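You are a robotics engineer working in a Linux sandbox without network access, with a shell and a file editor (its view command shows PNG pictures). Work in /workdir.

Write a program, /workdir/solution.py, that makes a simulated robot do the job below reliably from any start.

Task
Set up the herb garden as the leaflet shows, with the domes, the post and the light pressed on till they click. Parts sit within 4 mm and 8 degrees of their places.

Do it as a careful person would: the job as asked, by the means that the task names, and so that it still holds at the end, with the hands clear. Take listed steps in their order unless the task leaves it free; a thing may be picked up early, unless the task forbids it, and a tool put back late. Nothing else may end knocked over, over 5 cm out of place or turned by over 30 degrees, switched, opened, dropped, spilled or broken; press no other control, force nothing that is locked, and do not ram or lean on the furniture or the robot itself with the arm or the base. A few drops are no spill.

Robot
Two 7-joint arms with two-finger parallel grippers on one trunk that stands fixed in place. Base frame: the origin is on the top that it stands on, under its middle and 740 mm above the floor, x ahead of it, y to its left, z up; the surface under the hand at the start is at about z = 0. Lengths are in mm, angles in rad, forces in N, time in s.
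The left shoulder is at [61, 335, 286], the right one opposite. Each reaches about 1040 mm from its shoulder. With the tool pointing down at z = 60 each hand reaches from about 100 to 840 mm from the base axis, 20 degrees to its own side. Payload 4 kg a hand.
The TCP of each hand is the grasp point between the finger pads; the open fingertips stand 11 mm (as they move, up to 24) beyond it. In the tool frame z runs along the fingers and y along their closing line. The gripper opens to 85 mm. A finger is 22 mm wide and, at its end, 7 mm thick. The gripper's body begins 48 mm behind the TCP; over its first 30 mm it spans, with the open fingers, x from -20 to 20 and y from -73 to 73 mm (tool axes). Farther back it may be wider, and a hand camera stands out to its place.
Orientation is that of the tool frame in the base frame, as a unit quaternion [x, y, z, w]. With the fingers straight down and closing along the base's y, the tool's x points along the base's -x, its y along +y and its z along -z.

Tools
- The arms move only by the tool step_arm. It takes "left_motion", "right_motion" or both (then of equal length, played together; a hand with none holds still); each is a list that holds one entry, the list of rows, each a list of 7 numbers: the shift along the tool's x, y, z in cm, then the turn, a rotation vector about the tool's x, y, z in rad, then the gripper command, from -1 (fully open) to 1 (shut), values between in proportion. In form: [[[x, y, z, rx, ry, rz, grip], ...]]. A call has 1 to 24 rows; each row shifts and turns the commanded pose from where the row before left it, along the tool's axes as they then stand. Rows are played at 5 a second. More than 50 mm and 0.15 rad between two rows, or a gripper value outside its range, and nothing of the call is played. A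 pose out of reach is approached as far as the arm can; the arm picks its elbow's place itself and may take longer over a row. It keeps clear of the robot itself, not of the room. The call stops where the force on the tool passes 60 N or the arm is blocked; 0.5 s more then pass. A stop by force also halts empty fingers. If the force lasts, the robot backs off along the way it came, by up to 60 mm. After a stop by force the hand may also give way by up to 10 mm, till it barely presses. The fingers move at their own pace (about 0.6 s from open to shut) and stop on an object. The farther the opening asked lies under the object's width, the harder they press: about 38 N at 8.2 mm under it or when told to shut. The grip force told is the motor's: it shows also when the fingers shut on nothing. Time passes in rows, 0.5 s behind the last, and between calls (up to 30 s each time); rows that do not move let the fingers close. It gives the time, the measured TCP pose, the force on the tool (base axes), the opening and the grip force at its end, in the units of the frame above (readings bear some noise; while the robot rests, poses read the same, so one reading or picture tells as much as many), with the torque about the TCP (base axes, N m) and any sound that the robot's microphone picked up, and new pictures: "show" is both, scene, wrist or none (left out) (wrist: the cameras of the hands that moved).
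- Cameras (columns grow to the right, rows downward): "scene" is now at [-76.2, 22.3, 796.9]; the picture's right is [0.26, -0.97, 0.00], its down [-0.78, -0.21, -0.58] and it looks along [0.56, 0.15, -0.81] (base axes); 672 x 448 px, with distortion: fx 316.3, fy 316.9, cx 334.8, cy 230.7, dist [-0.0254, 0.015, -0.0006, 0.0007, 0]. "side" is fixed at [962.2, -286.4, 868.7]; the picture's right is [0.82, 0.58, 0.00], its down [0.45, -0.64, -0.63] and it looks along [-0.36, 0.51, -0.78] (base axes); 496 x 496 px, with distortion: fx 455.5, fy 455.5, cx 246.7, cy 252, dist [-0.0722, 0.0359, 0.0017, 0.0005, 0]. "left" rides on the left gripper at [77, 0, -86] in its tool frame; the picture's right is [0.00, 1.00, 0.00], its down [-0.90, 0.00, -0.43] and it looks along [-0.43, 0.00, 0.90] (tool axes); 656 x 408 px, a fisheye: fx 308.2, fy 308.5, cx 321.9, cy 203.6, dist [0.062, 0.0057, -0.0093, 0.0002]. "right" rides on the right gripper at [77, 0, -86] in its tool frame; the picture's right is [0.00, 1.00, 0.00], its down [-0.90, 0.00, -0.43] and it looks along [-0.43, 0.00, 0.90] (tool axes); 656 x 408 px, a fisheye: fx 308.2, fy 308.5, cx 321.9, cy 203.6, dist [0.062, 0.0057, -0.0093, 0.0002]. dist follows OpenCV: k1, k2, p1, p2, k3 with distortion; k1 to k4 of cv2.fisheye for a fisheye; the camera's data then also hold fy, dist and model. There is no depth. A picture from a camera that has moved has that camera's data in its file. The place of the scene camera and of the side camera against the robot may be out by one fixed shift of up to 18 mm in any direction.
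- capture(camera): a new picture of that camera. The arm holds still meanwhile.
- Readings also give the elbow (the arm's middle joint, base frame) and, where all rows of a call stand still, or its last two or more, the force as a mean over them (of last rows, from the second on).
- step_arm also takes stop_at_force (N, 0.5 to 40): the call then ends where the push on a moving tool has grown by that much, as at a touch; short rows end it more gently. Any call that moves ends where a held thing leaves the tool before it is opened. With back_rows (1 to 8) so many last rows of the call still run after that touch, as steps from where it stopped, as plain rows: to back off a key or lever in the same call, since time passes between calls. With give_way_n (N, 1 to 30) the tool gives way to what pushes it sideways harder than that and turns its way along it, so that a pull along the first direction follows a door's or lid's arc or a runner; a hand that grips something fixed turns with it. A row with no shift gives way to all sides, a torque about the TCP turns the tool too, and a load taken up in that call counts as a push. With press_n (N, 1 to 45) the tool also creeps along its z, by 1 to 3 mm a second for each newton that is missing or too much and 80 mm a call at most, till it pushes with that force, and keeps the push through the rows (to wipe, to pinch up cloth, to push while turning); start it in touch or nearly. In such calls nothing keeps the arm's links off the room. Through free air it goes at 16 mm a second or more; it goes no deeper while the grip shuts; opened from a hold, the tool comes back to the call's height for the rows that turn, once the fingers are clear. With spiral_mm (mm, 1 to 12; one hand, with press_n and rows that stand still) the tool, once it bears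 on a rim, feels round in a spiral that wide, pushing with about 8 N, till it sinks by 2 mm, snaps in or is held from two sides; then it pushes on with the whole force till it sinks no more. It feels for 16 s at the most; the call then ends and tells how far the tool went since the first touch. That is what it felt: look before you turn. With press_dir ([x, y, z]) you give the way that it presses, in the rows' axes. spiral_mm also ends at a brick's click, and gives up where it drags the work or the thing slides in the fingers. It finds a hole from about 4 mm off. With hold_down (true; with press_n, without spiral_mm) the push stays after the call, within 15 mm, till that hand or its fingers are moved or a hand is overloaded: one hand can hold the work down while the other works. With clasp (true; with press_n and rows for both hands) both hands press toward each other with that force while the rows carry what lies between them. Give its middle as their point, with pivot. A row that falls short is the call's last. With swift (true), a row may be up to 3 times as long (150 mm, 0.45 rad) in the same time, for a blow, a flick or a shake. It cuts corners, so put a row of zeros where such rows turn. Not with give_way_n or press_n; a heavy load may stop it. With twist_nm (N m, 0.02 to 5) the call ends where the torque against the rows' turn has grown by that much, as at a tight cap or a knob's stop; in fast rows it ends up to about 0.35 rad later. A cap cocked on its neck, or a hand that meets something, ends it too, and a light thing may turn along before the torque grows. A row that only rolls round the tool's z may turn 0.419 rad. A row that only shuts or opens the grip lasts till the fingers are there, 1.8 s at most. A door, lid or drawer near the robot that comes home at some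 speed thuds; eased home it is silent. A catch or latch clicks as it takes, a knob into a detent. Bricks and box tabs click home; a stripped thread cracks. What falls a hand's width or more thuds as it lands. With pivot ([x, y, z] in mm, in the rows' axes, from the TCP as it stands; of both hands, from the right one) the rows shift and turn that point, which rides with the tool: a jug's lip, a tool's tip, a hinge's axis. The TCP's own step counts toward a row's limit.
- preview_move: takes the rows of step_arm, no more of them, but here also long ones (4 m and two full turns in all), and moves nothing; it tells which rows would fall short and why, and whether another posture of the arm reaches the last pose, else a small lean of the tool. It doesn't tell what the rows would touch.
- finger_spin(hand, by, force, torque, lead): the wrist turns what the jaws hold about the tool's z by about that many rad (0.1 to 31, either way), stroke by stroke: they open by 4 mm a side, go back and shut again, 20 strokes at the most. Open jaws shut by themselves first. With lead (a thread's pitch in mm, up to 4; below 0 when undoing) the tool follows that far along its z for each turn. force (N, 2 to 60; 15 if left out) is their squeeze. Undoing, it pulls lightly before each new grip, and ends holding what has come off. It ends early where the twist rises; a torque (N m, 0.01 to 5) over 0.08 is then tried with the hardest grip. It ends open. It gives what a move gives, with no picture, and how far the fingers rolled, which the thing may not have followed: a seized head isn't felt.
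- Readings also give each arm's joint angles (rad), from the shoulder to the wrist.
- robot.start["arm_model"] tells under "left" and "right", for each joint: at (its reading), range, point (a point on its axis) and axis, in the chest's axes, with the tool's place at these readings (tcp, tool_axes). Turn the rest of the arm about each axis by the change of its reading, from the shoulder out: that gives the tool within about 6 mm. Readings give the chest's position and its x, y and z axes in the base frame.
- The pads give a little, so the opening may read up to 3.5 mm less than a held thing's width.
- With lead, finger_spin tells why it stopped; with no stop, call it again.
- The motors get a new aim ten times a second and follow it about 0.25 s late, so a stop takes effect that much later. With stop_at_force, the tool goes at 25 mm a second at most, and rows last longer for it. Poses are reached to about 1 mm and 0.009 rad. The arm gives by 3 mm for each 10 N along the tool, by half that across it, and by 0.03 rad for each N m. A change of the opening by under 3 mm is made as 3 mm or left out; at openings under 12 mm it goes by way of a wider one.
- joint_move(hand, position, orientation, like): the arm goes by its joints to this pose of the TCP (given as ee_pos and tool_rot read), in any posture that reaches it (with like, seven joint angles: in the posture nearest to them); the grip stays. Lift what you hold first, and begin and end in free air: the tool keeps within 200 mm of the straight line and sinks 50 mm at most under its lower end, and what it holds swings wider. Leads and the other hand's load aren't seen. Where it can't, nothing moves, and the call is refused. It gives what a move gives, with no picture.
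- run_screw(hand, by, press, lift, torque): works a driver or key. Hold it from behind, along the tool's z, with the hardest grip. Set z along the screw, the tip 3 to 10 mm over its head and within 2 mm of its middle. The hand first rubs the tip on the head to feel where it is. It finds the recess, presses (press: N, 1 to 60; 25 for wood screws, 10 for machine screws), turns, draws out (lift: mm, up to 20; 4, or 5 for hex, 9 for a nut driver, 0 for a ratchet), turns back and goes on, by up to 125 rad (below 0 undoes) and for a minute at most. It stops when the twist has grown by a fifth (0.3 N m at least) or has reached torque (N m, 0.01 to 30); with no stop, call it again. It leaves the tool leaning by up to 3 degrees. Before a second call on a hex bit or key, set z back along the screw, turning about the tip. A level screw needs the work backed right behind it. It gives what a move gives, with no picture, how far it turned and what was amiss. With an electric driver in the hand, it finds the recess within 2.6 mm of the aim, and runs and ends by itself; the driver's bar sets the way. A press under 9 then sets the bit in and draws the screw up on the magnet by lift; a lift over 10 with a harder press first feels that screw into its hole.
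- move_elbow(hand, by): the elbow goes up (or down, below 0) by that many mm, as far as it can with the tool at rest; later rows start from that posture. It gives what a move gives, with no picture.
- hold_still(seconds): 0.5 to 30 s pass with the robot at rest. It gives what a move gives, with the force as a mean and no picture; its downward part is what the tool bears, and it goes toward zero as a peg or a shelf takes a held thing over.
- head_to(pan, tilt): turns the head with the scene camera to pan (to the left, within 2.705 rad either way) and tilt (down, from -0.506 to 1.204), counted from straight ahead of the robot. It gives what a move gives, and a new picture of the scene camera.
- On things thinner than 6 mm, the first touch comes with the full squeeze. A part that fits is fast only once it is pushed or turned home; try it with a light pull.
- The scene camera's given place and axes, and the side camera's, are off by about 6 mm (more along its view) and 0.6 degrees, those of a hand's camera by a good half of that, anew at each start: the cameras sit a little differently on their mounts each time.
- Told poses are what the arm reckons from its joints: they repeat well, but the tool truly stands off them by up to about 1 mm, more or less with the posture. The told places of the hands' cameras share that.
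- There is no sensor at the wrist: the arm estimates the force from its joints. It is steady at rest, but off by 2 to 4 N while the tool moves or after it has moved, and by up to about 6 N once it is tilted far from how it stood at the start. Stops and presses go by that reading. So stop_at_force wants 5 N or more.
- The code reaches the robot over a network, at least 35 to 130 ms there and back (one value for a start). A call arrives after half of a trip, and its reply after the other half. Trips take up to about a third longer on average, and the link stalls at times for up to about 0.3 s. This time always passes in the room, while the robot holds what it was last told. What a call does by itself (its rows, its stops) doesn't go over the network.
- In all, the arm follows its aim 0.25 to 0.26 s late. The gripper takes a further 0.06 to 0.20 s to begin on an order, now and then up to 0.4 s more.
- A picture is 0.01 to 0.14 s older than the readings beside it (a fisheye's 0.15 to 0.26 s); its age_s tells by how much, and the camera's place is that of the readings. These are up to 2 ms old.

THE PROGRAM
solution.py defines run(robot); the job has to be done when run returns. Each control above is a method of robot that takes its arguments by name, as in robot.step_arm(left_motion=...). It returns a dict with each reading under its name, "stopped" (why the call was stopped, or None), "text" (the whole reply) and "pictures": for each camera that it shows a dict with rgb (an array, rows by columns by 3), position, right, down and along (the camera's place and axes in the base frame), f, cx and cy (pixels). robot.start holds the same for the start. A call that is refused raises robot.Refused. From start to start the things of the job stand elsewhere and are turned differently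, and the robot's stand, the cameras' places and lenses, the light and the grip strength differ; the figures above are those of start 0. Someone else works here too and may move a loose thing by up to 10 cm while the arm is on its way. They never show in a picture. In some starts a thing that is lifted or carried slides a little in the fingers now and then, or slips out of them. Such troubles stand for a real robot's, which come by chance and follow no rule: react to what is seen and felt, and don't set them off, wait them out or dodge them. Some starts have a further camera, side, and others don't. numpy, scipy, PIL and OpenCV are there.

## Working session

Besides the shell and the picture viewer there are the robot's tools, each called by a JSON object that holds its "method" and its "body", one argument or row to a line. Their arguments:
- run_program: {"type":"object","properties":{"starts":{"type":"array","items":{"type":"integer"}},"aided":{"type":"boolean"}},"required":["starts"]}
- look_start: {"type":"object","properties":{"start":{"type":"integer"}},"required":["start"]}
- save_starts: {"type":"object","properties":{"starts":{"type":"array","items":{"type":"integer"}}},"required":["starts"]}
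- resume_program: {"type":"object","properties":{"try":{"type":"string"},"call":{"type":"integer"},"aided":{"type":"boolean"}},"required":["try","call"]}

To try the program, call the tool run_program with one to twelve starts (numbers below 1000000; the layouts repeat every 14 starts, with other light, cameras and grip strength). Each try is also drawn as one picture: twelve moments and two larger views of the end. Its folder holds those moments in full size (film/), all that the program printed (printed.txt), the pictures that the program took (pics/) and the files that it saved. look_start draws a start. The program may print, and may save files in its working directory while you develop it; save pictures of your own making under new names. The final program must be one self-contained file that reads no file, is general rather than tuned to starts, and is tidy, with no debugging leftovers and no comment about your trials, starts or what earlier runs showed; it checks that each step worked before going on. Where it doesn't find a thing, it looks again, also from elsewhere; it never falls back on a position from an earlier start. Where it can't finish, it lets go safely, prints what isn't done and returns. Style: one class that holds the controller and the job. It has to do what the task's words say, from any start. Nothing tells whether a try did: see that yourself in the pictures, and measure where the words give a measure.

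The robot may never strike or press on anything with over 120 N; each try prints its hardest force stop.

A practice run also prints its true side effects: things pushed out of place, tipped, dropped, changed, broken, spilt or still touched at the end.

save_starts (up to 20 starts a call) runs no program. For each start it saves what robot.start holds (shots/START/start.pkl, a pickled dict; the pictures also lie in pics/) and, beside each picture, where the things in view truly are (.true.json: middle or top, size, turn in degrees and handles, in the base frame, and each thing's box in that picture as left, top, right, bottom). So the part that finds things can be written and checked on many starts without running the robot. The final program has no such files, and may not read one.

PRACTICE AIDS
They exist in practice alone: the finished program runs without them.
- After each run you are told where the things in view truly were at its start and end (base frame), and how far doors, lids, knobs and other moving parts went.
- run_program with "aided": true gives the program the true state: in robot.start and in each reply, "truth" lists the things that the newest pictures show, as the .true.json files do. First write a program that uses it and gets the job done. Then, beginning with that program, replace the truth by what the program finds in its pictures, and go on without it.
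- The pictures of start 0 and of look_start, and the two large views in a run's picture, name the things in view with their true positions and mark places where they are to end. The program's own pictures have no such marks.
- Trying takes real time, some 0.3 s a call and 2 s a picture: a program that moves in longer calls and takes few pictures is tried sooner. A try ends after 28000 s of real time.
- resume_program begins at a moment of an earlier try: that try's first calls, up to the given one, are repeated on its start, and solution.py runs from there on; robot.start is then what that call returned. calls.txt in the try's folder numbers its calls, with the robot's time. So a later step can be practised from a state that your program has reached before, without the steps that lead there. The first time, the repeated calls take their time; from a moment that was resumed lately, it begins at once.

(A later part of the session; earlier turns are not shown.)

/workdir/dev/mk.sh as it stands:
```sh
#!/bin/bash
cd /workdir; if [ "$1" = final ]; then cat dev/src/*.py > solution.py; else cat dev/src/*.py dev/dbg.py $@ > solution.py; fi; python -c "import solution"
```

{"method": "run_program", "body": {
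  "starts": [175,147,133,161,119,105],
  "aided": true
}}

```text
start 175: the program ran to its end; ended at 301 s after 153 calls; force stops 0; side effects: none; picture: runs/068_start175/film.png
truly, at the start (base frame, mm): herb garden tank middle [591.0, 218.0, 39.0], turned 99.0 degrees; grow deck middle [812.0, 189.0, 22.0], turned -78.0 degrees; grow basket middle [384.0, 300.0, 36.0], turned 100.0 degrees; peat plug middle [231.0, 289.0, 38.0], turned -8.0 degrees; grow basket middle [394.0, 222.0, 36.0], turned 141.0 degrees; peat plug middle [305.0, 197.0, 38.0], turned 175.0 degrees; grow basket middle [371.0, 145.0, 36.0], turned 170.0 degrees; peat plug middle [316.0, 362.0, 28.0], turned -108.0 degrees; grow dome middle [194.0, 365.0, 23.0], turned 137.0 degrees; grow dome middle [235.0, 176.0, 25.0], turned -77.0 degrees; grow dome middle [145.0, 59.0, 20.0], turned 104.0 degrees; lamp post middle [180.0, 209.0, 24.0], turned -5.0 degrees; grow light middle [1012.0, 204.0, 23.0], turned 132.0 degrees; herb garden leaflet middle [517.0, -100.0, 133.0], turned 178.0 degrees; herb garden parts board middle [283.0, 199.0, 12.0], turned 175.0 degrees
truly, at the end (base frame, mm): herb garden tank middle [591.0, 218.0, 39.0], turned 99.0 degrees; grow deck middle [607.0, 220.0, 84.0], turned -81.0 degrees; grow basket middle [384.0, 300.0, 36.0], turned 100.0 degrees; peat plug middle [231.0, 289.0, 38.0], turned -8.0 degrees; grow basket middle [394.0, 222.0, 36.0], turned 141.0 degrees; peat plug middle [305.0, 197.0, 38.0], turned 175.0 degrees; grow basket middle [371.0, 145.0, 36.0], turned 170.0 degrees; peat plug middle [316.0, 362.0, 28.0], turned -108.0 degrees; grow dome middle [194.0, 365.0, 23.0], turned 137.0 degrees; grow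 dome middle [235.0, 176.0, 25.0], turned -77.0 degrees; grow dome middle [145.0, 59.0, 20.0], turned 104.0 degrees; lamp post middle [180.0, 209.0, 24.0], turned -5.0 degrees; grow light middle [865.0, 231.0, 21.0], turned 69.0 degrees; herb garden leaflet middle [517.0, -100.0, 133.0], turned 178.0 degrees
Setback: the arm doesn't get to its pose
Setback: no spot to set the light down
Stopping: debug end
Not done: basket, basket, basket, plug, plug, plug, dome, dome, dome, post, light | sim 301 real 562

start 147: the program ran to its end; ended at 223 s after 123 calls; force stops 0; side effects: none; picture: runs/068_start147/film.png
truly, at the start (base frame, mm): herb garden tank middle [591.0, 218.0, 39.0], turned 99.0 degrees; grow deck middle [812.0, 189.0, 22.0], turned -78.0 degrees; grow basket middle [384.0, 300.0, 36.0], turned 100.0 degrees; peat plug middle [231.0, 289.0, 38.0], turned -8.0 degrees; grow basket middle [394.0, 222.0, 36.0], turned 141.0 degrees; peat plug middle [305.0, 197.0, 38.0], turned 175.0 degrees; grow basket middle [371.0, 145.0, 36.0], turned 170.0 degrees; peat plug middle [316.0, 362.0, 28.0], turned -108.0 degrees; grow dome middle [194.0, 365.0, 23.0], turned 137.0 degrees; grow dome middle [235.0, 176.0, 25.0], turned -77.0 degrees; grow dome middle [145.0, 59.0, 20.0], turned 104.0 degrees; lamp post middle [180.0, 209.0, 24.0], turned -5.0 degrees; grow light middle [1012.0, 204.0, 23.0], turned 132.0 degrees; herb garden leaflet middle [517.0, -100.0, 133.0], turned 178.0 degrees; herb garden parts board middle [283.0, 199.0, 12.0], turned 175.0 degrees
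truly, at the end (base frame, mm): herb garden tank middle [591.0, 218.0, 39.0], turned 99.0 degrees; grow deck middle [607.0, 220.0, 84.0], turned -81.0 degrees; grow basket middle [384.0, 300.0, 36.0], turned 100.0 degrees; peat plug middle [231.0, 289.0, 38.0], turned -8.0 degrees; grow basket middle [394.0, 222.0, 36.0], turned 141.0 degrees; peat plug middle [305.0, 197.0, 38.0], turned 175.0 degrees; grow basket middle [371.0, 145.0, 36.0], turned 170.0 degrees; peat plug middle [316.0, 362.0, 28.0], turned -108.0 degrees; grow dome middle [194.0, 365.0, 23.0], turned 137.0 degrees; grow dome middle [235.0, 176.0, 25.0], turned -77.0 degrees; grow dome middle [145.0, 59.0, 20.0], turned 104.0 degrees; lamp post middle [180.0, 209.0, 24.0], turned -5.0 degrees; grow light middle [794.0, 180.0, 21.0], turned 23.0 degrees; herb garden leaflet middle [517.0, -100.0, 133.0], turned 178.0 degrees
Setback: the light didn't stay
Stopping: debug end
Not done: basket, basket, basket, plug, plug, plug, dome, dome, dome, post, light | sim 223 real 277

start 133: the program ran to its end; ended at 289 s after 150 calls; force stops 0; side effects: none; picture: runs/068_start133/film.png
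truly, at the start (base frame, mm): herb garden tank middle [591.0, 218.0, 39.0], turned 99.0 degrees; grow deck middle [812.0, 189.0, 22.0], turned -78.0 degrees; grow basket middle [384.0, 300.0, 36.0], turned 100.0 degrees; peat plug middle [231.0, 289.0, 38.0], turned -8.0 degrees; grow basket middle [394.0, 222.0, 36.0], turned 141.0 degrees; peat plug middle [305.0, 197.0, 38.0], turned 175.0 degrees; grow basket middle [371.0, 145.0, 36.0], turned 170.0 degrees; peat plug middle [316.0, 362.0, 28.0], turned -108.0 degrees; grow dome middle [194.0, 365.0, 23.0], turned 137.0 degrees; grow dome middle [235.0, 176.0, 25.0], turned -77.0 degrees; grow dome middle [145.0, 59.0, 20.0], turned 104.0 degrees; lamp post middle [180.0, 209.0, 24.0], turned -5.0 degrees; grow light middle [1012.0, 204.0, 23.0], turned 132.0 degrees; herb garden leaflet middle [517.0, -100.0, 133.0], turned 178.0 degrees; herb garden parts board middle [283.0, 199.0, 12.0], turned 175.0 degrees
truly, at the end (base frame, mm): herb garden tank middle [587.0, 218.0, 39.0], turned 103.0 degrees; grow deck middle [603.0, 222.0, 84.0], turned -77.0 degrees; grow basket middle [384.0, 300.0, 36.0], turned 100.0 degrees; peat plug middle [231.0, 289.0, 38.0], turned -8.0 degrees; grow basket middle [394.0, 222.0, 36.0], turned 141.0 degrees; peat plug middle [305.0, 197.0, 38.0], turned 175.0 degrees; grow basket middle [371.0, 145.0, 36.0], turned 170.0 degrees; peat plug middle [316.0, 362.0, 28.0], turned -108.0 degrees; grow dome middle [194.0, 365.0, 23.0], turned 137.0 degrees; grow dome middle [235.0, 176.0, 25.0], turned -77.0 degrees; grow dome middle [145.0, 59.0, 20.0], turned 104.0 degrees; lamp post middle [180.0, 209.0, 24.0], turned -5.0 degrees; grow light middle [860.0, 266.0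, 21.0], turned 71.0 degrees; herb garden leaflet middle [517.0, -100.0, 133.0], turned 178.0 degrees
Setback: moved: tank
Stopping: debug end
Not done: basket, basket, basket, plug, plug, plug, dome, dome, dome, post, light | sim 288 real 336

start 161: the program ran to its end; ended at 199 s after 107 calls; force stops 0; side effects: none; picture: runs/068_start161/film.png
truly, at the start (base frame, mm): herb garden tank middle [591.0, 218.0, 39.0], turned 99.0 degrees; grow deck middle [812.0, 189.0, 22.0], turned -78.0 degrees; grow basket middle [384.0, 300.0, 36.0], turned 100.0 degrees; peat plug middle [231.0, 289.0, 38.0], turned -8.0 degrees; grow basket middle [394.0, 222.0, 36.0], turned 141.0 degrees; peat plug middle [305.0, 197.0, 38.0], turned 175.0 degrees; grow basket middle [371.0, 145.0, 36.0], turned 170.0 degrees; peat plug middle [316.0, 362.0, 28.0], turned -108.0 degrees; grow dome middle [194.0, 365.0, 23.0], turned 137.0 degrees; grow dome middle [235.0, 176.0, 25.0], turned -77.0 degrees; grow dome middle [145.0, 59.0, 20.0], turned 104.0 degrees; lamp post middle [180.0, 209.0, 24.0], turned -5.0 degrees; grow light middle [1012.0, 204.0, 23.0], turned 132.0 degrees; herb garden leaflet middle [517.0, -100.0, 133.0], turned 178.0 degrees; herb garden parts board middle [283.0, 199.0, 12.0], turned 175.0 degrees
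truly, at the end (base frame, mm): herb garden tank middle [591.0, 218.0, 39.0], turned 99.0 degrees; grow deck middle [607.0, 220.0, 83.0], turned -81.0 degrees; grow basket middle [384.0, 300.0, 36.0], turned 100.0 degrees; peat plug middle [231.0, 289.0, 38.0], turned -8.0 degrees; grow basket middle [394.0, 222.0, 36.0], turned 141.0 degrees; peat plug middle [305.0, 197.0, 38.0], turned 175.0 degrees; grow basket middle [371.0, 145.0, 36.0], turned 170.0 degrees; peat plug middle [316.0, 362.0, 28.0], turned -108.0 degrees; grow dome middle [194.0, 365.0, 23.0], turned 137.0 degrees; grow dome middle [235.0, 176.0, 25.0], turned -77.0 degrees; grow dome middle [145.0, 59.0, 20.0], turned 104.0 degrees; lamp post middle [180.0, 209.0, 24.0], turned -5.0 degrees; grow light middle [797.0, 258.0, 21.0], turned 29.0 degrees; herb garden leaflet middle [517.0, -100.0, 133.0], turned 178.0 degrees
Stopping: debug end
Not done: basket, basket, basket, plug, plug, plug, dome, dome, dome, post, light | sim 199 real 264

start 119: the program ran to its end; ended at 296 s after 154 calls; force stops 0; side effects: none; picture: runs/068_start119/film.png
truly, at the start (base frame, mm): herb garden tank middle [591.0, 217.0, 39.0], turned 99.0 degrees; grow deck middle [812.0, 189.0, 22.0], turned -78.0 degrees; grow basket middle [384.0, 300.0, 36.0], turned 100.0 degrees; peat plug middle [231.0, 289.0, 38.0], turned -8.0 degrees; grow basket middle [394.0, 222.0, 36.0], turned 141.0 degrees; peat plug middle [305.0, 197.0, 38.0], turned 175.0 degrees; grow basket middle [371.0, 145.0, 36.0], turned 170.0 degrees; peat plug middle [317.0, 362.0, 28.0], turned -108.0 degrees; grow dome middle [194.0, 365.0, 23.0], turned 137.0 degrees; grow dome middle [235.0, 176.0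, 25.0], turned -77.0 degrees; grow dome middle [145.0, 58.0, 20.0], turned 104.0 degrees; lamp post middle [180.0, 208.0, 24.0], turned -5.0 degrees; grow light middle [1012.0, 204.0, 23.0], turned 132.0 degrees; herb garden leaflet middle [517.0, -101.0, 133.0], turned 178.0 degrees; herb garden parts board middle [283.0, 199.0, 12.0], turned 175.0 degrees
truly, at the end (base frame, mm): herb garden tank middle [591.0, 217.0, 39.0], turned 99.0 degrees; grow deck middle [607.0, 220.0, 84.0], turned -81.0 degrees; grow basket middle [384.0, 300.0, 36.0], turned 100.0 degrees; peat plug middle [231.0, 289.0, 38.0], turned -8.0 degrees; grow basket middle [394.0, 222.0, 36.0], turned 141.0 degrees; peat plug middle [305.0, 197.0, 38.0], turned 175.0 degrees; grow basket middle [371.0, 145.0, 36.0], turned 170.0 degrees; peat plug middle [317.0, 362.0, 28.0], turned -108.0 degrees; grow dome middle [194.0, 365.0, 23.0], turned 137.0 degrees; grow dome middle [235.0, 176.0, 25.0], turned -77.0 degrees; grow dome middle [145.0, 58.0, 20.0], turned 104.0 degrees; lamp post middle [180.0, 208.0, 24.0], turned -5.0 degrees; grow light middle [850.0, 151.0, 21.0], turned 116.0 degrees; herb garden leaflet middle [517.0, -101.0, 133.0], turned 178.0 degrees
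Setback: the arm doesn't get to its pose
Setback: no spot to set the light down
Stopping: debug end
Not done: basket, basket, basket, plug, plug, plug, dome, dome, dome, post, light | sim 296 real 616

start 105: the program ran to its end; ended at 278 s after 140 calls; force stops 0; side effects: none; picture: runs/068_start105/film.png
truly, at the start (base frame, mm): herb garden tank middle [591.0, 218.0, 39.0], turned 99.0 degrees; grow deck middle [812.0, 189.0, 22.0], turned -78.0 degrees; grow basket middle [384.0, 300.0, 36.0], turned 100.0 degrees; peat plug middle [231.0, 289.0, 38.0], turned -8.0 degrees; grow basket middle [394.0, 222.0, 36.0], turned 141.0 degrees; peat plug middle [305.0, 197.0, 38.0], turned 175.0 degrees; grow basket middle [371.0, 145.0, 36.0], turned 170.0 degrees; peat plug middle [316.0, 362.0, 28.0], turned -108.0 degrees; grow dome middle [194.0, 365.0, 23.0], turned 137.0 degrees; grow dome middle [235.0, 176.0, 25.0], turned -77.0 degrees; grow dome middle [145.0, 59.0, 20.0], turned 104.0 degrees; lamp post middle [180.0, 209.0, 24.0], turned -5.0 degrees; grow light middle [1012.0, 204.0, 23.0], turned 132.0 degrees; herb garden leaflet middle [517.0, -100.0, 133.0], turned 178.0 degrees; herb garden parts board middle [283.0, 199.0, 12.0], turned 175.0 degrees
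truly, at the end (base frame, mm): herb garden tank middle [591.0, 218.0, 39.0], turned 99.0 degrees; grow deck middle [607.0, 220.0, 84.0], turned -81.0 degrees; grow basket middle [384.0, 300.0, 36.0], turned 100.0 degrees; peat plug middle [231.0, 289.0, 38.0], turned -8.0 degrees; grow basket middle [394.0, 222.0, 36.0], turned 141.0 degrees; peat plug middle [305.0, 197.0, 38.0], turned 175.0 degrees; grow basket middle [371.0, 145.0, 36.0], turned 170.0 degrees; peat plug middle [316.0, 362.0, 28.0], turned -108.0 degrees; grow dome middle [194.0, 365.0, 23.0], turned 137.0 degrees; grow dome middle [235.0, 176.0, 25.0], turned -77.0 degrees; grow dome middle [145.0, 59.0, 20.0], turned 104.0 degrees; lamp post middle [180.0, 209.0, 24.0], turned -5.0 degrees; grow light middle [828.0, 231.0, 21.0], turned 116.0 degrees; herb garden leaflet middle [517.0, -100.0, 133.0], turned 178.0 degrees
Setback: no spot to set the light down
Stopping: debug end
Not done: basket, basket, basket, plug, plug, plug, dome, dome, dome, post, light | sim 278 real 608
```

```bash
cd /workdir && cp dev/final_v14.py solution.py && for s in 175 147 133 161 119 105; do echo == $s; grep -E "FETCH|jaws|Setback|in hand|SETDOWN|PUT BACK|choose" runs/068_start$s/log.txt | grep -v " deck at" | tail -n +4 | cut -c1-215; done; grep -h "FETCH light at \[10[01].\.. *20.\.. *2[23]" runs/*/log.txt | sed 's/.*grip at//' | cut -c1-20 | sort | uniq -c
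```

```text
== 175
 141.3 choose 3.1s cost 26.4 spot
 141.3 FETCH light at [1011.6  206.5   23.3] tilt 7.7 yaw 132.5 | err [-0.1  1.   0.2] true tilt 7 yaw 132 grip at [ 0.  67.2 23.9] lean 53 head 18 w 30.0
 161.8    jaws asked 0.0 read 41.1 force 28.7
 164.3   in hand v24 agree 0.70/142 w 41.1 [5.3 3.8 8.4] [15.  -0.8 -6.2] light at [1019.3  209.1   67.3] tilt 9.2 yaw 124.4 | err [ 1.6 -3.4  0.2] true tilt 8 yaw 123
 164.3 SETDOWN [846.3 200.5  10. ] 35
 176.3   in hand v25 agree 0.56/111 w 38.1 [-0.3 -6.5  5.4] [-16.1 -27.9   4.5] light at [820.  229.9  45.8] tilt 27.2 yaw 17.7 | err [-0.7  0.3 -0.3] true tilt 29 yaw 18
Setback: the arm doesn't get to its pose
Setback: no spot to set the light down
 192.5 PUT BACK
 203.2    jaws asked 50.1 read 50.4 force 0.0
 226.3 choose 3.6s cost 17.8 spot
 226.3 FETCH light at [997.7 196.6  21. ] tilt 0.0 yaw 109.1 | err [ 0.   0.1 -0. ] true tilt 0 yaw 109 grip at [ 0.  64.5 26.5] lean 50 head 19 w 30.0
 270.1    jaws asked 0.0 read 37.6 force 29.2
 272.6   in hand v32 agree 0.88/124 w 37.6 [ 0.7 -0.1  0.1] [ 0.  -0.6 -0.1] light at [997.2 196.8  65.6] tilt 1.1 yaw 109.0 | err [0.6 0.3 0.5] true tilt 1 yaw 109
 272.6 SETDOWN [892.7 220.8  10. ] 69
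 280.8   in hand v33 agree 0.89/124 w 37.6 [ 0.1 -0.1 -0.2] [ 0.2 -0.3  0.1] light at [864.7 232.3  66. ] tilt 0.3 yaw 68.5 | err [ 0.  -0.3 -0.1] true tilt 1 yaw 69
 287.2    jaws asked 49.6 read 49.9 force 0.1
 290.6 choose 0.4s cost 1.9 
 290.6 choose 3.7s cost 0.3 
== 147
 139.5 choose 4.2s cost 25.8 spot
 139.5 FETCH light at [1011.   203.3   23. ] tilt 7.4 yaw 132.3 | err [0.6 0.1 0. ] true tilt 7 yaw 132 grip at [ 0.  67.2 23.9] lean 54 head 17 w 30.0
 160.2    jaws asked 0.0 read 41.0 force 40.7
 162.7   in hand v24 agree 0.73/138 w 41.0 [4.3 4.2 6. ] [13.6 -1.  -5.5] light at [1017.3  204.1   66.2] tilt 9.0 yaw 122.6 | err [ 1.8 -5.1  0.2] true tilt 8 yaw 121
 162.7 SETDOWN [814.3 157.1  10. ] 37
 175.2   in hand v25 agree 0.77/136 w 41.0 [-0.5 -0.1 -0.2] [-0.2  0.   0.1] light at [794.3 181.3  65.3] tilt 0.3 yaw 37.1 | err [-3.2 -2.9 -0.7] true tilt 2 yaw 35
 182.8    jaws asked 49.8 read 49.9 force 0.0
Setback: the light didn't stay
 213.1 choose 0.3s cost 2.1 
 213.1 choose 3.5s cost 0.3 
== 133
 148.3 PUT BACK
 156.3    jaws asked 17.0 read 16.8 force 0.1
 178.9 choose 0.2s cost 2.6 
 198.9    jaws asked 0.0 read 4.8 force 42.4
 217.6    jaws asked 17.0 read 16.8 force 0.1
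 235.1 choose 2.8s cost 24.9 spot
 235.1 FETCH light at [1011.1  206.4   23.3] tilt 7.1 yaw 132.3 | err [0.4 0.9 0.2] true tilt 7 yaw 132 grip at [ 0.  67.2 23.9] lean 54 head 17 w 30.0
 255.8    jaws asked 0.0 read 40.8 force 44.7
 258.4   in hand v34 agree 0.70/137 w 40.8 [5.6 4.3 7.3] [14.3 -0.6 -6.1] light at [1020.2  207.3   66.9] tilt 8.6 yaw 123.8 | err [ 2.6 -4.2  0.9] true tilt 8 yaw 122
 258.4 SETDOWN [886.6 253.6  10. ] 73
 271.7   in hand v35 agree 0.76/137 w 40.8 [-0.4 -0.1  0.2] [0.  0.1 0.1] light at [857.8 262.4  65.9] tilt 0.1 yaw 72.6 | err [-1.9 -4.1  0.8] true tilt 2 yaw 71
 278.6    jaws asked 52.8 read 53.1 force 0.1
 281.4 choose 0.4s cost 1.7 
 281.4 choose 4.9s cost 0.3 
== 161
 153.3 choose 2.2s cost 26.4 spot
 153.3 FETCH light at [1011.5  202.4   23. ] tilt 7.4 yaw 132.3 | err [-0.   0.3 -0. ] true tilt 7 yaw 132 grip at [ 0.  67.2 23.9] lean 54 head 18 w 30.0
 169.6    jaws asked 0.0 read 41.2 force 30.8
 172.0   in hand v24 agree 0.69/142 w 41.2 [5.5 4.  8. ] [15.4 -0.6 -6.8] light at [1019.8  205.3   66. ] tilt 8.9 yaw 124.8 | err [ 2.3 -3.7  1. ] true tilt 8 yaw 123
 172.0 SETDOWN [808.5 226.4  10. ] 31
 183.8   in hand v25 agree 0.73/142 w 41.2 [-0.4 -0.1 -0.2] [-0.3 -0.1  0.4] light at [792.8 251.8  65.5] tilt 0.4 yaw 30.3 | err [-3.7 -2.2  0.5] true tilt 2 yaw 29
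 190.5    jaws asked 53.2 read 53.5 force 0.1
 193.1 choose 0.5s cost 2.1 
 193.1 choose 3.0s cost 0.3 
== 119
 142.1 choose 4.4s cost 25.3 spot
 142.1 FETCH light at [1013.7  205.2   23.3] tilt 7.5 yaw 132.4 | err [ 0.5 -0.7  0.3] true tilt 7 yaw 132 grip at [87.1 -0.  23.2] lean 50 head -18 w 54.0
 161.0    jaws asked 0.0 read 56.1 force 43.0
 163.6   in hand v24 agree 0.63/109 w 54.3 [ 3.4 -0.4 11.1] [-10.2 -11.3   1.6] light at [1031.6  206.9   48.3] tilt 19.3 yaw 145.1 | err [ 0.3 -1.  -0.8] true tilt 20 yaw 145
 163.6 SETDOWN [848.7 184.3  10. ] 99
 171.6   in hand v25 agree 0.62/93 w 52.5 [3.7 2.1 3.6] [  7.3 -13.6   0. ] light at [831.  178.8  44.4] tilt 13.6 yaw 107.1 | err [-0.2 -2.1 -1.7] true tilt 14 yaw 107
Setback: the arm doesn't get to its pose
Setback: no spot to set the light down
 190.0 PUT BACK
 197.7    jaws asked 66.0 read 66.3 force 0.0
 225.8 choose 2.3s cost 17.4 spot
 225.8 FETCH light at [1050.5  220.    19.3] tilt 4.4 yaw 157.0 | err [ 0.2 -0.9  0.3] true tilt 4 yaw 157 grip at [60.1 -0.  22.1] lean 57 head -19 w 54.0
 271.2    jaws asked 0.0 read 51.9 force 43.5
 273.6   in hand v32 agree 0.79/84 w 51.9 [0.2 0.2 1.3] [-0.4 -1.1 -0.6] light at [1049.7  219.4   62.5] tilt 5.5 yaw 157.0 | err [-0.6 -1.5 -1.5] true tilt 5 yaw 157
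 273.6 SETDOWN [878.8 163.6  10. ] 115
 279.8   in hand v33 agree 0.87/85 w 51.9 [-0.4  0.2  0.5] [-0.1  0.7 -0. ] light at [851.4 150.   66.1] tilt 0.7 yaw 115.5 | err [ 0.1 -1.8 -2. ] true tilt 1 yaw 115
 284.8    jaws asked 66.0 read 66.0 force 0.0
 287.4 choose 0.2s cost 3.3 
 287.4 choose 2.4s cost 0.3 
== 105
 138.7 choose 2.2s cost 25.3 spot
 138.7 FETCH light at [1012.1  205.6   21.9] tilt 7.6 yaw 132.5 | err [ 0.   0.9 -1.1] true tilt 7 yaw 132 grip at [87.1 -0.  23.2] lean 50 head -18 w 54.0
 157.9    jaws asked 0.0 read 56.7 force 35.2
 160.3   in hand v24 agree 0.62/110 w 55.2 [ 3.8 -0.5  9.2] [-11.8 -11.9   3. ] light at [1028.   206.2   48.3] tilt 19.6 yaw 143.5 | err [-0.1  0.5 -0.8] true tilt 20 yaw 143
Setback: no spot to set the light down
 168.1 PUT BACK
 174.8    jaws asked 66.0 read 66.4 force 0.1
 203.8 choose 3.8s cost 17.1 spot
 203.8 FETCH light at [1049.7  217.    18. ] tilt 4.5 yaw 157.2 | err [-0.4  0.3 -1. ] true tilt 4 yaw 157 grip at [60.1 -0.  22.1] lean 58 head -18 w 54.0
 250.6    jaws asked 0.0 read 52.1 force 35.6
 253.0   in hand v31 agree 0.80/85 w 52.1 [0.2 0.2 0.8] [-0.  -0.5 -0.4] light at [1049.8  216.4   62.4] tilt 4.8 yaw 157.3 | err [-0.2  0.6 -1.6] true tilt 4 yaw 157
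 253.0 SETDOWN [856.4 245.7  10. ] 116
 259.7   in hand v32 agree 0.88/85 w 52.1 [-0.7  0.3  0.3] [-0.1  0.4  0.2] light at [829.5 231.4  66.2] tilt 0.4 yaw 116.7 | err [ 0.4  0.7 -0.8] true tilt 1 yaw 117
 265.6    jaws asked 66.0 read 66.4 force 0.1
 268.2 choose 0.2s cost 1.8 
 268.2 choose 2.6s cost 0.3 
      1  [ 0.  66.7 23.6] le
     10  [ 0.  67.2 23.9] le
      1  [ 0.  93.9 23.4] le
      9  [87.1 -0.  23.2] le
```

```bash
cd /workdir && cp dev/src_v14/*.py dev/src/ && dev/mk.sh final && cmp solution.py dev/final_v14.py && echo "restored, identical to the tested build" && grep -nE "open\(|pickle|truth|debug|Dbg" solution.py
```

```text
restored, identical to the tested build
```

{"method": "run_program", "body": {
  "starts": [181,182,183,184,185,186,187]
}}

```text
start 181: the program ran to its end; ended at 722 s after 484 calls; force stops 0; side effects: none; picture: runs/069_start181/film.png
truly, at the start (base frame, mm): herb garden tank middle [583.0, 170.0, 39.0], turned 75.0 degrees; grow deck middle [856.0, 198.0, 22.0], turned -89.0 degrees; grow basket middle [368.0, 282.0, 36.0], turned 35.0 degrees; peat plug middle [272.0, 319.0, 38.0], turned -168.0 degrees; grow basket middle [352.0, 193.0, 36.0], turned -179.0 degrees; peat plug middle [238.0, 241.0, 38.0], turned 69.0 degrees; grow basket middle [354.0, 103.0, 36.0], turned -179.0 degrees; peat plug middle [282.0, 102.0, 38.0], turned -179.0 degrees; grow dome middle [220.0, 158.0, 25.0], turned -50.0 degrees; grow dome middle [154.0, 355.0, 21.0], turned 160.0 degrees; grow dome middle [192.0, 34.0, 23.0], turned 13.0 degrees; lamp post middle [154.0, 190.0, 24.0], turned 1.0 degrees; grow light middle [1008.0, 201.0, 21.0], turned -89.0 degrees; herb garden leaflet middle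 [601.0, -101.0, 133.0], turned -179.0 degrees; herb garden parts board middle [258.0, 191.0, 12.0], turned -179.0 degrees
truly, at the end (base frame, mm): herb garden tank middle [584.0, 170.0, 39.0], turned 75.0 degrees; grow deck middle [599.0, 166.0, 84.0], turned -105.0 degrees; grow basket middle [600.0, 167.0, 69.0], turned -25.0 degrees; peat plug middle [622.0, 250.0, 74.0], turned 133.0 degrees; grow basket middle [577.0, 84.0, 69.0], turned 129.0 degrees; peat plug middle [601.0, 166.0, 74.0], turned 4.0 degrees; grow basket middle [621.0, 249.0, 69.0], turned -103.0 degrees; peat plug middle [577.0, 84.0, 74.0], turned -158.0 degrees; grow dome middle [600.0, 167.0, 101.0], turned 44.0 degrees; grow dome middle [621.0, 249.0, 101.0], turned -174.0 degrees; grow dome middle [577.0, 84.0, 101.0], turned -16.0 degrees; lamp post middle [529.0, 184.0, 150.0], turned 75.0 degrees; grow light middle [569.0, 173.0, 242.0], turned 74.0 degrees; herb garden leaflet middle [601.0, -101.0, 133.0], turned -179.0 degrees
Setback: stopped in row 4 (left hand): the arm was blocked; the commanded pose is now the measured one
The herb garden is set up.

start 182: the program ran to its end; ended at 820 s after 542 calls; force stops 0; side effects: none; picture: runs/069_start182/film.png
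truly, at the start (base frame, mm): herb garden tank middle [552.0, 225.0, 39.0], turned -87.0 degrees; grow deck middle [743.0, 197.0, 22.0], turned -91.0 degrees; grow basket middle [229.0, 276.0, 36.0], turned 82.0 degrees; peat plug middle [422.0, 279.0, 12.0], turned 127.0 degrees; grow basket middle [357.0, 200.0, 36.0], turned 180.0 degrees; peat plug middle [394.0, 364.0, 28.0], turned 73.0 degrees; grow basket middle [373.0, 127.0, 36.0], turned 44.0 degrees; peat plug middle [284.0, 111.0, 38.0], turned 180.0 degrees; grow dome middle [285.0, 346.0, 25.0], turned 97.0 degrees; grow dome middle [217.0, 201.0, 25.0], turned 180.0 degrees; grow dome middle [216.0, 111.0, 25.0], turned 180.0 degrees; lamp post middle [159.0, 201.0, 24.0], turned 0.0 degrees; grow light middle [958.0, 198.0, 21.0], turned 4.0 degrees; herb garden leaflet middle [594.0, -105.0, 133.0], turned 172.0 degrees; herb garden parts board middle [263.0, 201.0, 12.0], turned 180.0 degrees
truly, at the end (base frame, mm): herb garden tank middle [552.0, 225.0, 39.0], turned -87.0 degrees; grow deck middle [536.0, 224.0, 84.0], turned -87.0 degrees; grow basket middle [531.0, 308.0, 69.0], turned 152.0 degrees; peat plug middle [532.0, 310.0, 74.0], turned 108.0 degrees; grow basket middle [536.0, 223.0, 69.0], turned 146.0 degrees; peat plug middle [536.0, 223.0, 74.0], turned 58.0 degrees; grow basket middle [541.0, 139.0, 69.0], turned 18.0 degrees; peat plug middle [542.0, 138.0, 74.0], turned -157.0 degrees; grow dome middle [531.0, 308.0, 101.0], turned 104.0 degrees; grow dome middle [541.0, 139.0, 101.0], turned 112.0 degrees; grow dome middle [536.0, 223.0, 101.0], turned 133.0 degrees; lamp post middle [609.0, 229.0, 150.0], turned -87.0 degrees; grow light middle [566.0, 226.0,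 242.0], turned -86.0 degrees; herb garden leaflet middle [594.0, -105.0, 133.0], turned 172.0 degrees
Setback: the dome doesn't click
The herb garden is set up.

start 183: the program ran to its end; ended at 764 s after 487 calls; force stops 0; side effects: none; picture: runs/069_start183/film.png
truly, at the start (base frame, mm): herb garden tank middle [561.0, 208.0, 39.0], turned 103.0 degrees; grow deck middle [806.0, 264.0, 22.0], turned -95.0 degrees; grow basket middle [394.0, 325.0, 36.0], turned -95.0 degrees; peat plug middle [292.0, 293.0, 38.0], turned 104.0 degrees; grow basket middle [406.0, 214.0, 36.0], turned -74.0 degrees; peat plug middle [323.0, 202.0, 38.0], turned 179.0 degrees; grow basket middle [393.0, 110.0, 36.0], turned 179.0 degrees; peat plug middle [321.0, 112.0, 38.0], turned 179.0 degrees; grow dome middle [303.0, 362.0, 22.0], turned 119.0 degrees; grow dome middle [255.0, 204.0, 25.0], turned 179.0 degrees; grow dome middle [253.0, 114.0, 25.0], turned 179.0 degrees; lamp post middle [197.0, 205.0, 24.0], turned -1.0 degrees; grow light middle [968.0, 175.0, 21.0], turned 82.0 degrees; herb garden leaflet middle [512.0, -104.0, 133.0], turned -173.0 degrees; herb garden parts board middle [301.0, 203.0, 12.0], turned 179.0 degrees
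truly, at the end (base frame, mm): herb garden tank middle [598.0, 249.0, 39.0], turned 101.0 degrees; grow deck middle [614.0, 253.0, 84.0], turned -79.0 degrees; grow basket middle [599.0, 337.0, 69.0], turned -150.0 degrees; peat plug middle [615.0, 252.0, 74.0], turned 153.0 degrees; grow basket middle [614.0, 254.0, 69.0], turned -105.0 degrees; peat plug middle [597.0, 336.0, 74.0], turned -159.0 degrees; grow basket middle [630.0, 170.0, 69.0], turned 167.0 degrees; peat plug middle [629.0, 170.0, 74.0], turned -154.0 degrees; grow dome middle [630.0, 170.0, 101.0], turned -37.0 degrees; grow dome middle [599.0, 337.0, 101.0], turned 134.0 degrees; grow dome middle [614.0, 254.0, 101.0], turned 150.0 degrees; lamp post middle [542.0, 239.0, 150.0], turned 100.0 degrees; grow light middle [584.0, 246.0, 242.0], turned 101.0 degrees; herb garden leaflet middle [512.0, -104.0, 133.0], turned -173.0 degrees
Setback: moved: tank
Setback: a pose is out of reach
The herb garden is set up.

start 184: the program ran to its end; ended at 741 s after 468 calls; force stops 0; side effects: none; picture: runs/069_start184/film.png
truly, at the start (base frame, mm): herb garden tank middle [596.0, 244.0, 39.0], turned 61.0 degrees; grow deck middle [824.0, 213.0, 22.0], turned -92.0 degrees; grow basket middle [190.0, 348.0, 36.0], turned 127.0 degrees; peat plug middle [297.0, 292.0, 38.0], turned -180.0 degrees; grow basket middle [240.0, 127.0, 36.0], turned -43.0 degrees; peat plug middle [297.0, 202.0, 38.0], turned -180.0 degrees; grow basket middle [348.0, 121.0, 36.0], turned 89.0 degrees; peat plug middle [236.0, 268.0, 38.0], turned -84.0 degrees; grow dome middle [271.0, 348.0, 25.0], turned -176.0 degrees; grow dome middle [229.0, 202.0, 25.0], turned -180.0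 degrees; grow dome middle [421.0, 118.0, 21.0], turned -92.0 degrees; lamp post middle [171.0, 202.0, 24.0], turned 0.0 degrees; grow light middle [997.0, 172.0, 21.0], turned 100.0 degrees; herb garden leaflet middle [541.0, -102.0, 133.0], turned 169.0 degrees; herb garden parts board middle [275.0, 202.0, 12.0], turned -180.0 degrees
truly, at the end (base frame, mm): herb garden tank middle [596.0, 244.0, 39.0], turned 61.0 degrees; grow deck middle [610.0, 237.0, 84.0], turned -119.0 degrees; grow basket middle [569.0, 163.0, 69.0], turned -10.0 degrees; peat plug middle [650.0, 312.0, 74.0], turned 124.0 degrees; grow basket middle [650.0, 311.0, 69.0], turned 36.0 degrees; peat plug middle [608.0, 237.0, 74.0], turned -169.0 degrees; grow basket middle [609.0, 236.0, 69.0], turned 154.0 degrees; peat plug middle [568.0, 162.0, 74.0], turned -19.0 degrees; grow dome middle [609.0, 236.0, 101.0], turned -95.0 degrees; grow dome middle [569.0, 163.0, 101.0], turned -100.0 degrees; grow dome middle [650.0, 311.0, 101.0], turned -2.0 degrees; lamp post middle [546.0, 272.0, 150.0], turned 61.0 degrees; grow light middle [583.0, 251.0, 241.0], turned 61.0 degrees; herb garden leaflet middle [541.0, -102.0, 133.0], turned 169.0 degrees
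Setback: the arm fell short of its pose
The herb garden is set up.

start 185: the program ran to its end; ended at 735 s after 467 calls; force stops 0; side effects: none; picture: runs/069_start185/film.png
truly, at the start (base frame, mm): herb garden tank middle [574.0, 232.0, 39.0], turned 1.0 degrees; grow deck middle [809.0, 170.0, 22.0], turned -90.0 degrees; grow basket middle [378.0, 325.0, 36.0], turned 13.0 degrees; peat plug middle [224.0, 363.0, 28.0], turned -168.0 degrees; grow basket middle [369.0, 202.0, 36.0], turned -180.0 degrees; peat plug middle [317.0, 334.0, 38.0], turned 8.0 degrees; grow basket middle [441.0, 99.0, 19.0], turned 79.0 degrees; peat plug middle [164.0, 60.0, 38.0], turned 170.0 degrees; grow dome middle [229.0, 292.0, 25.0], turned -180.0 degrees; grow dome middle [229.0, 202.0, 25.0], turned -180.0 degrees; grow dome middle [229.0, 112.0, 25.0], turned -180.0 degrees; lamp post middle [171.0, 202.0, 24.0], turned 0.0 degrees; grow light middle [1029.0, 162.0, 20.0], turned 8.0 degrees; herb garden leaflet middle [583.0, -106.0, 133.0], turned 177.0 degrees; herb garden parts board middle [275.0, 202.0, 12.0], turned -180.0 degrees
truly, at the end (base frame, mm): herb garden tank middle [574.0, 232.0, 39.0], turned 1.0 degrees; grow deck middle [574.0, 216.0, 84.0], turned -179.0 degrees; grow basket middle [658.0, 218.0, 69.0], turned 2.0 degrees; peat plug middle [490.0, 214.0, 74.0], turned 102.0 degrees; grow basket middle [573.0, 216.0, 69.0], turned -170.0 degrees; peat plug middle [573.0, 215.0, 74.0], turned 15.0 degrees; grow basket middle [489.0, 214.0, 69.0], turned 81.0 degrees; peat plug middle [658.0, 217.0, 74.0], turned -144.0 degrees; grow dome middle [573.0, 216.0, 101.0], turned 69.0 degrees; grow dome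 middle [489.0, 214.0, 101.0], turned -129.0 degrees; grow dome middle [658.0, 218.0, 101.0], turned -128.0 degrees; lamp post middle [572.0, 289.0, 150.0], turned 1.0 degrees; grow light middle [574.0, 247.0, 242.0], turned 2.0 degrees; herb garden leaflet middle [583.0, -106.0, 133.0], turned 177.0 degrees
The herb garden is set up.

start 186: the program ran to its end; ended at 776 s after 498 calls; force stops 0; side effects: none; picture: runs/069_start186/film.png
truly, at the start (base frame, mm): herb garden tank middle [577.0, 220.0, 39.0], turned 77.0 degrees; grow deck middle [830.0, 183.0, 22.0], turned -93.0 degrees; grow basket middle [235.0, 127.0, 36.0], turned 26.0 degrees; peat plug middle [311.0, 283.0, 38.0], turned 175.0 degrees; grow basket middle [459.0, 189.0, 20.0], turned -75.0 degrees; peat plug middle [201.0, 345.0, 38.0], turned -169.0 degrees; grow basket middle [402.0, 104.0, 36.0], turned 171.0 degrees; peat plug middle [295.0, 104.0, 38.0], turned 175.0 degrees; grow dome middle [402.0, 348.0, 21.0], turned -63.0 degrees; grow dome middle [244.0, 214.0, 25.0], turned 33.0 degrees; grow dome middle [189.0, 46.0, 23.0], turned -32.0 degrees; lamp post middle [178.0, 205.0, 24.0], turned -5.0 degrees; grow light middle [983.0, 167.0, 21.0], turned -92.0 degrees; herb garden leaflet middle [522.0, -92.0, 133.0], turned 178.0 degrees; herb garden parts board middle [281.0, 196.0, 12.0], turned 175.0 degrees
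truly, at the end (base frame, mm): herb garden tank middle [577.0, 220.0, 39.0], turned 77.0 degrees; grow deck middle [593.0, 216.0, 84.0], turned -103.0 degrees; grow basket middle [594.0, 217.0, 69.0], turned -1.0 degrees; peat plug middle [575.0, 132.0, 74.0], turned 109.0 degrees; grow basket middle [613.0, 299.0, 69.0], turned -137.0 degrees; peat plug middle [593.0, 216.0, 74.0], turned 98.0 degrees; grow basket middle [575.0, 132.0, 69.0], turned 136.0 degrees; peat plug middle [614.0, 299.0, 74.0], turned -130.0 degrees; grow dome middle [575.0, 132.0, 101.0], turned 156.0 degrees; grow dome middle [594.0, 217.0, 101.0], turned 130.0 degrees; grow dome middle [613.0, 299.0, 101.0], turned 127.0 degrees; lamp post middle [521.0, 233.0, 150.0], turned 77.0 degrees; grow light middle [563.0, 223.0, 242.0], turned 77.0 degrees; herb garden leaflet middle [522.0, -92.0, 133.0], turned 178.0 degrees
The herb garden is set up.

start 187: the program ran to its end; ended at 654 s after 453 calls; force stops 0; side effects: none; picture: runs/069_start187/film.png
truly, at the start (base frame, mm): herb garden tank middle [553.0, 207.0, 39.0], turned -88.0 degrees; grow deck middle [733.0, 196.0, 22.0], turned -94.0 degrees; grow basket middle [342.0, 330.0, 36.0], turned -81.0 degrees; peat plug middle [279.0, 284.0, 38.0], turned -177.0 degrees; grow basket middle [355.0, 197.0, 36.0], turned -177.0 degrees; peat plug middle [215.0, 337.0, 38.0], turned 103.0 degrees; grow basket middle [360.0, 107.0, 36.0], turned -177.0 degrees; peat plug middle [288.0, 104.0, 38.0], turned -177.0 degrees; grow dome middle [211.0, 280.0, 25.0], turned -177.0 degrees; grow dome middle [238.0, 204.0, 25.0], turned 158.0 degrees; grow dome middle [192.0, 47.0, 25.0], turned 4.0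 degrees; lamp post middle [158.0, 188.0, 24.0], turned 3.0 degrees; grow light middle [885.0, 185.0, 21.0], turned -94.0 degrees; herb garden leaflet middle [598.0, -101.0, 133.0], turned 174.0 degrees; herb garden parts board middle [262.0, 193.0, 12.0], turned -177.0 degrees
truly, at the end (base frame, mm): herb garden tank middle [553.0, 207.0, 39.0], turned -88.0 degrees; grow deck middle [537.0, 207.0, 84.0], turned -88.0 degrees; grow basket middle [533.0, 292.0, 69.0], turned -139.0 degrees; peat plug middle [540.0, 122.0, 74.0], turned -148.0 degrees; grow basket middle [541.0, 123.0, 69.0], turned 148.0 degrees; peat plug middle [535.0, 293.0, 74.0], turned 31.0 degrees; grow basket middle [536.0, 207.0, 69.0], turned 155.0 degrees; peat plug middle [536.0, 207.0, 74.0], turned -143.0 degrees; grow dome middle [536.0, 207.0, 101.0], turned 116.0 degrees; grow dome middle [533.0, 292.0, 101.0], turned -121.0 degrees; grow dome middle [541.0, 123.0, 101.0], turned -18.0 degrees; lamp post middle [610.0, 210.0, 150.0], turned -87.0 degrees; grow light middle [567.0, 207.0, 242.0], turned -87.0 degrees; herb garden leaflet middle [598.0, -101.0, 133.0], turned 174.0 degrees
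The herb garden is set up.
```

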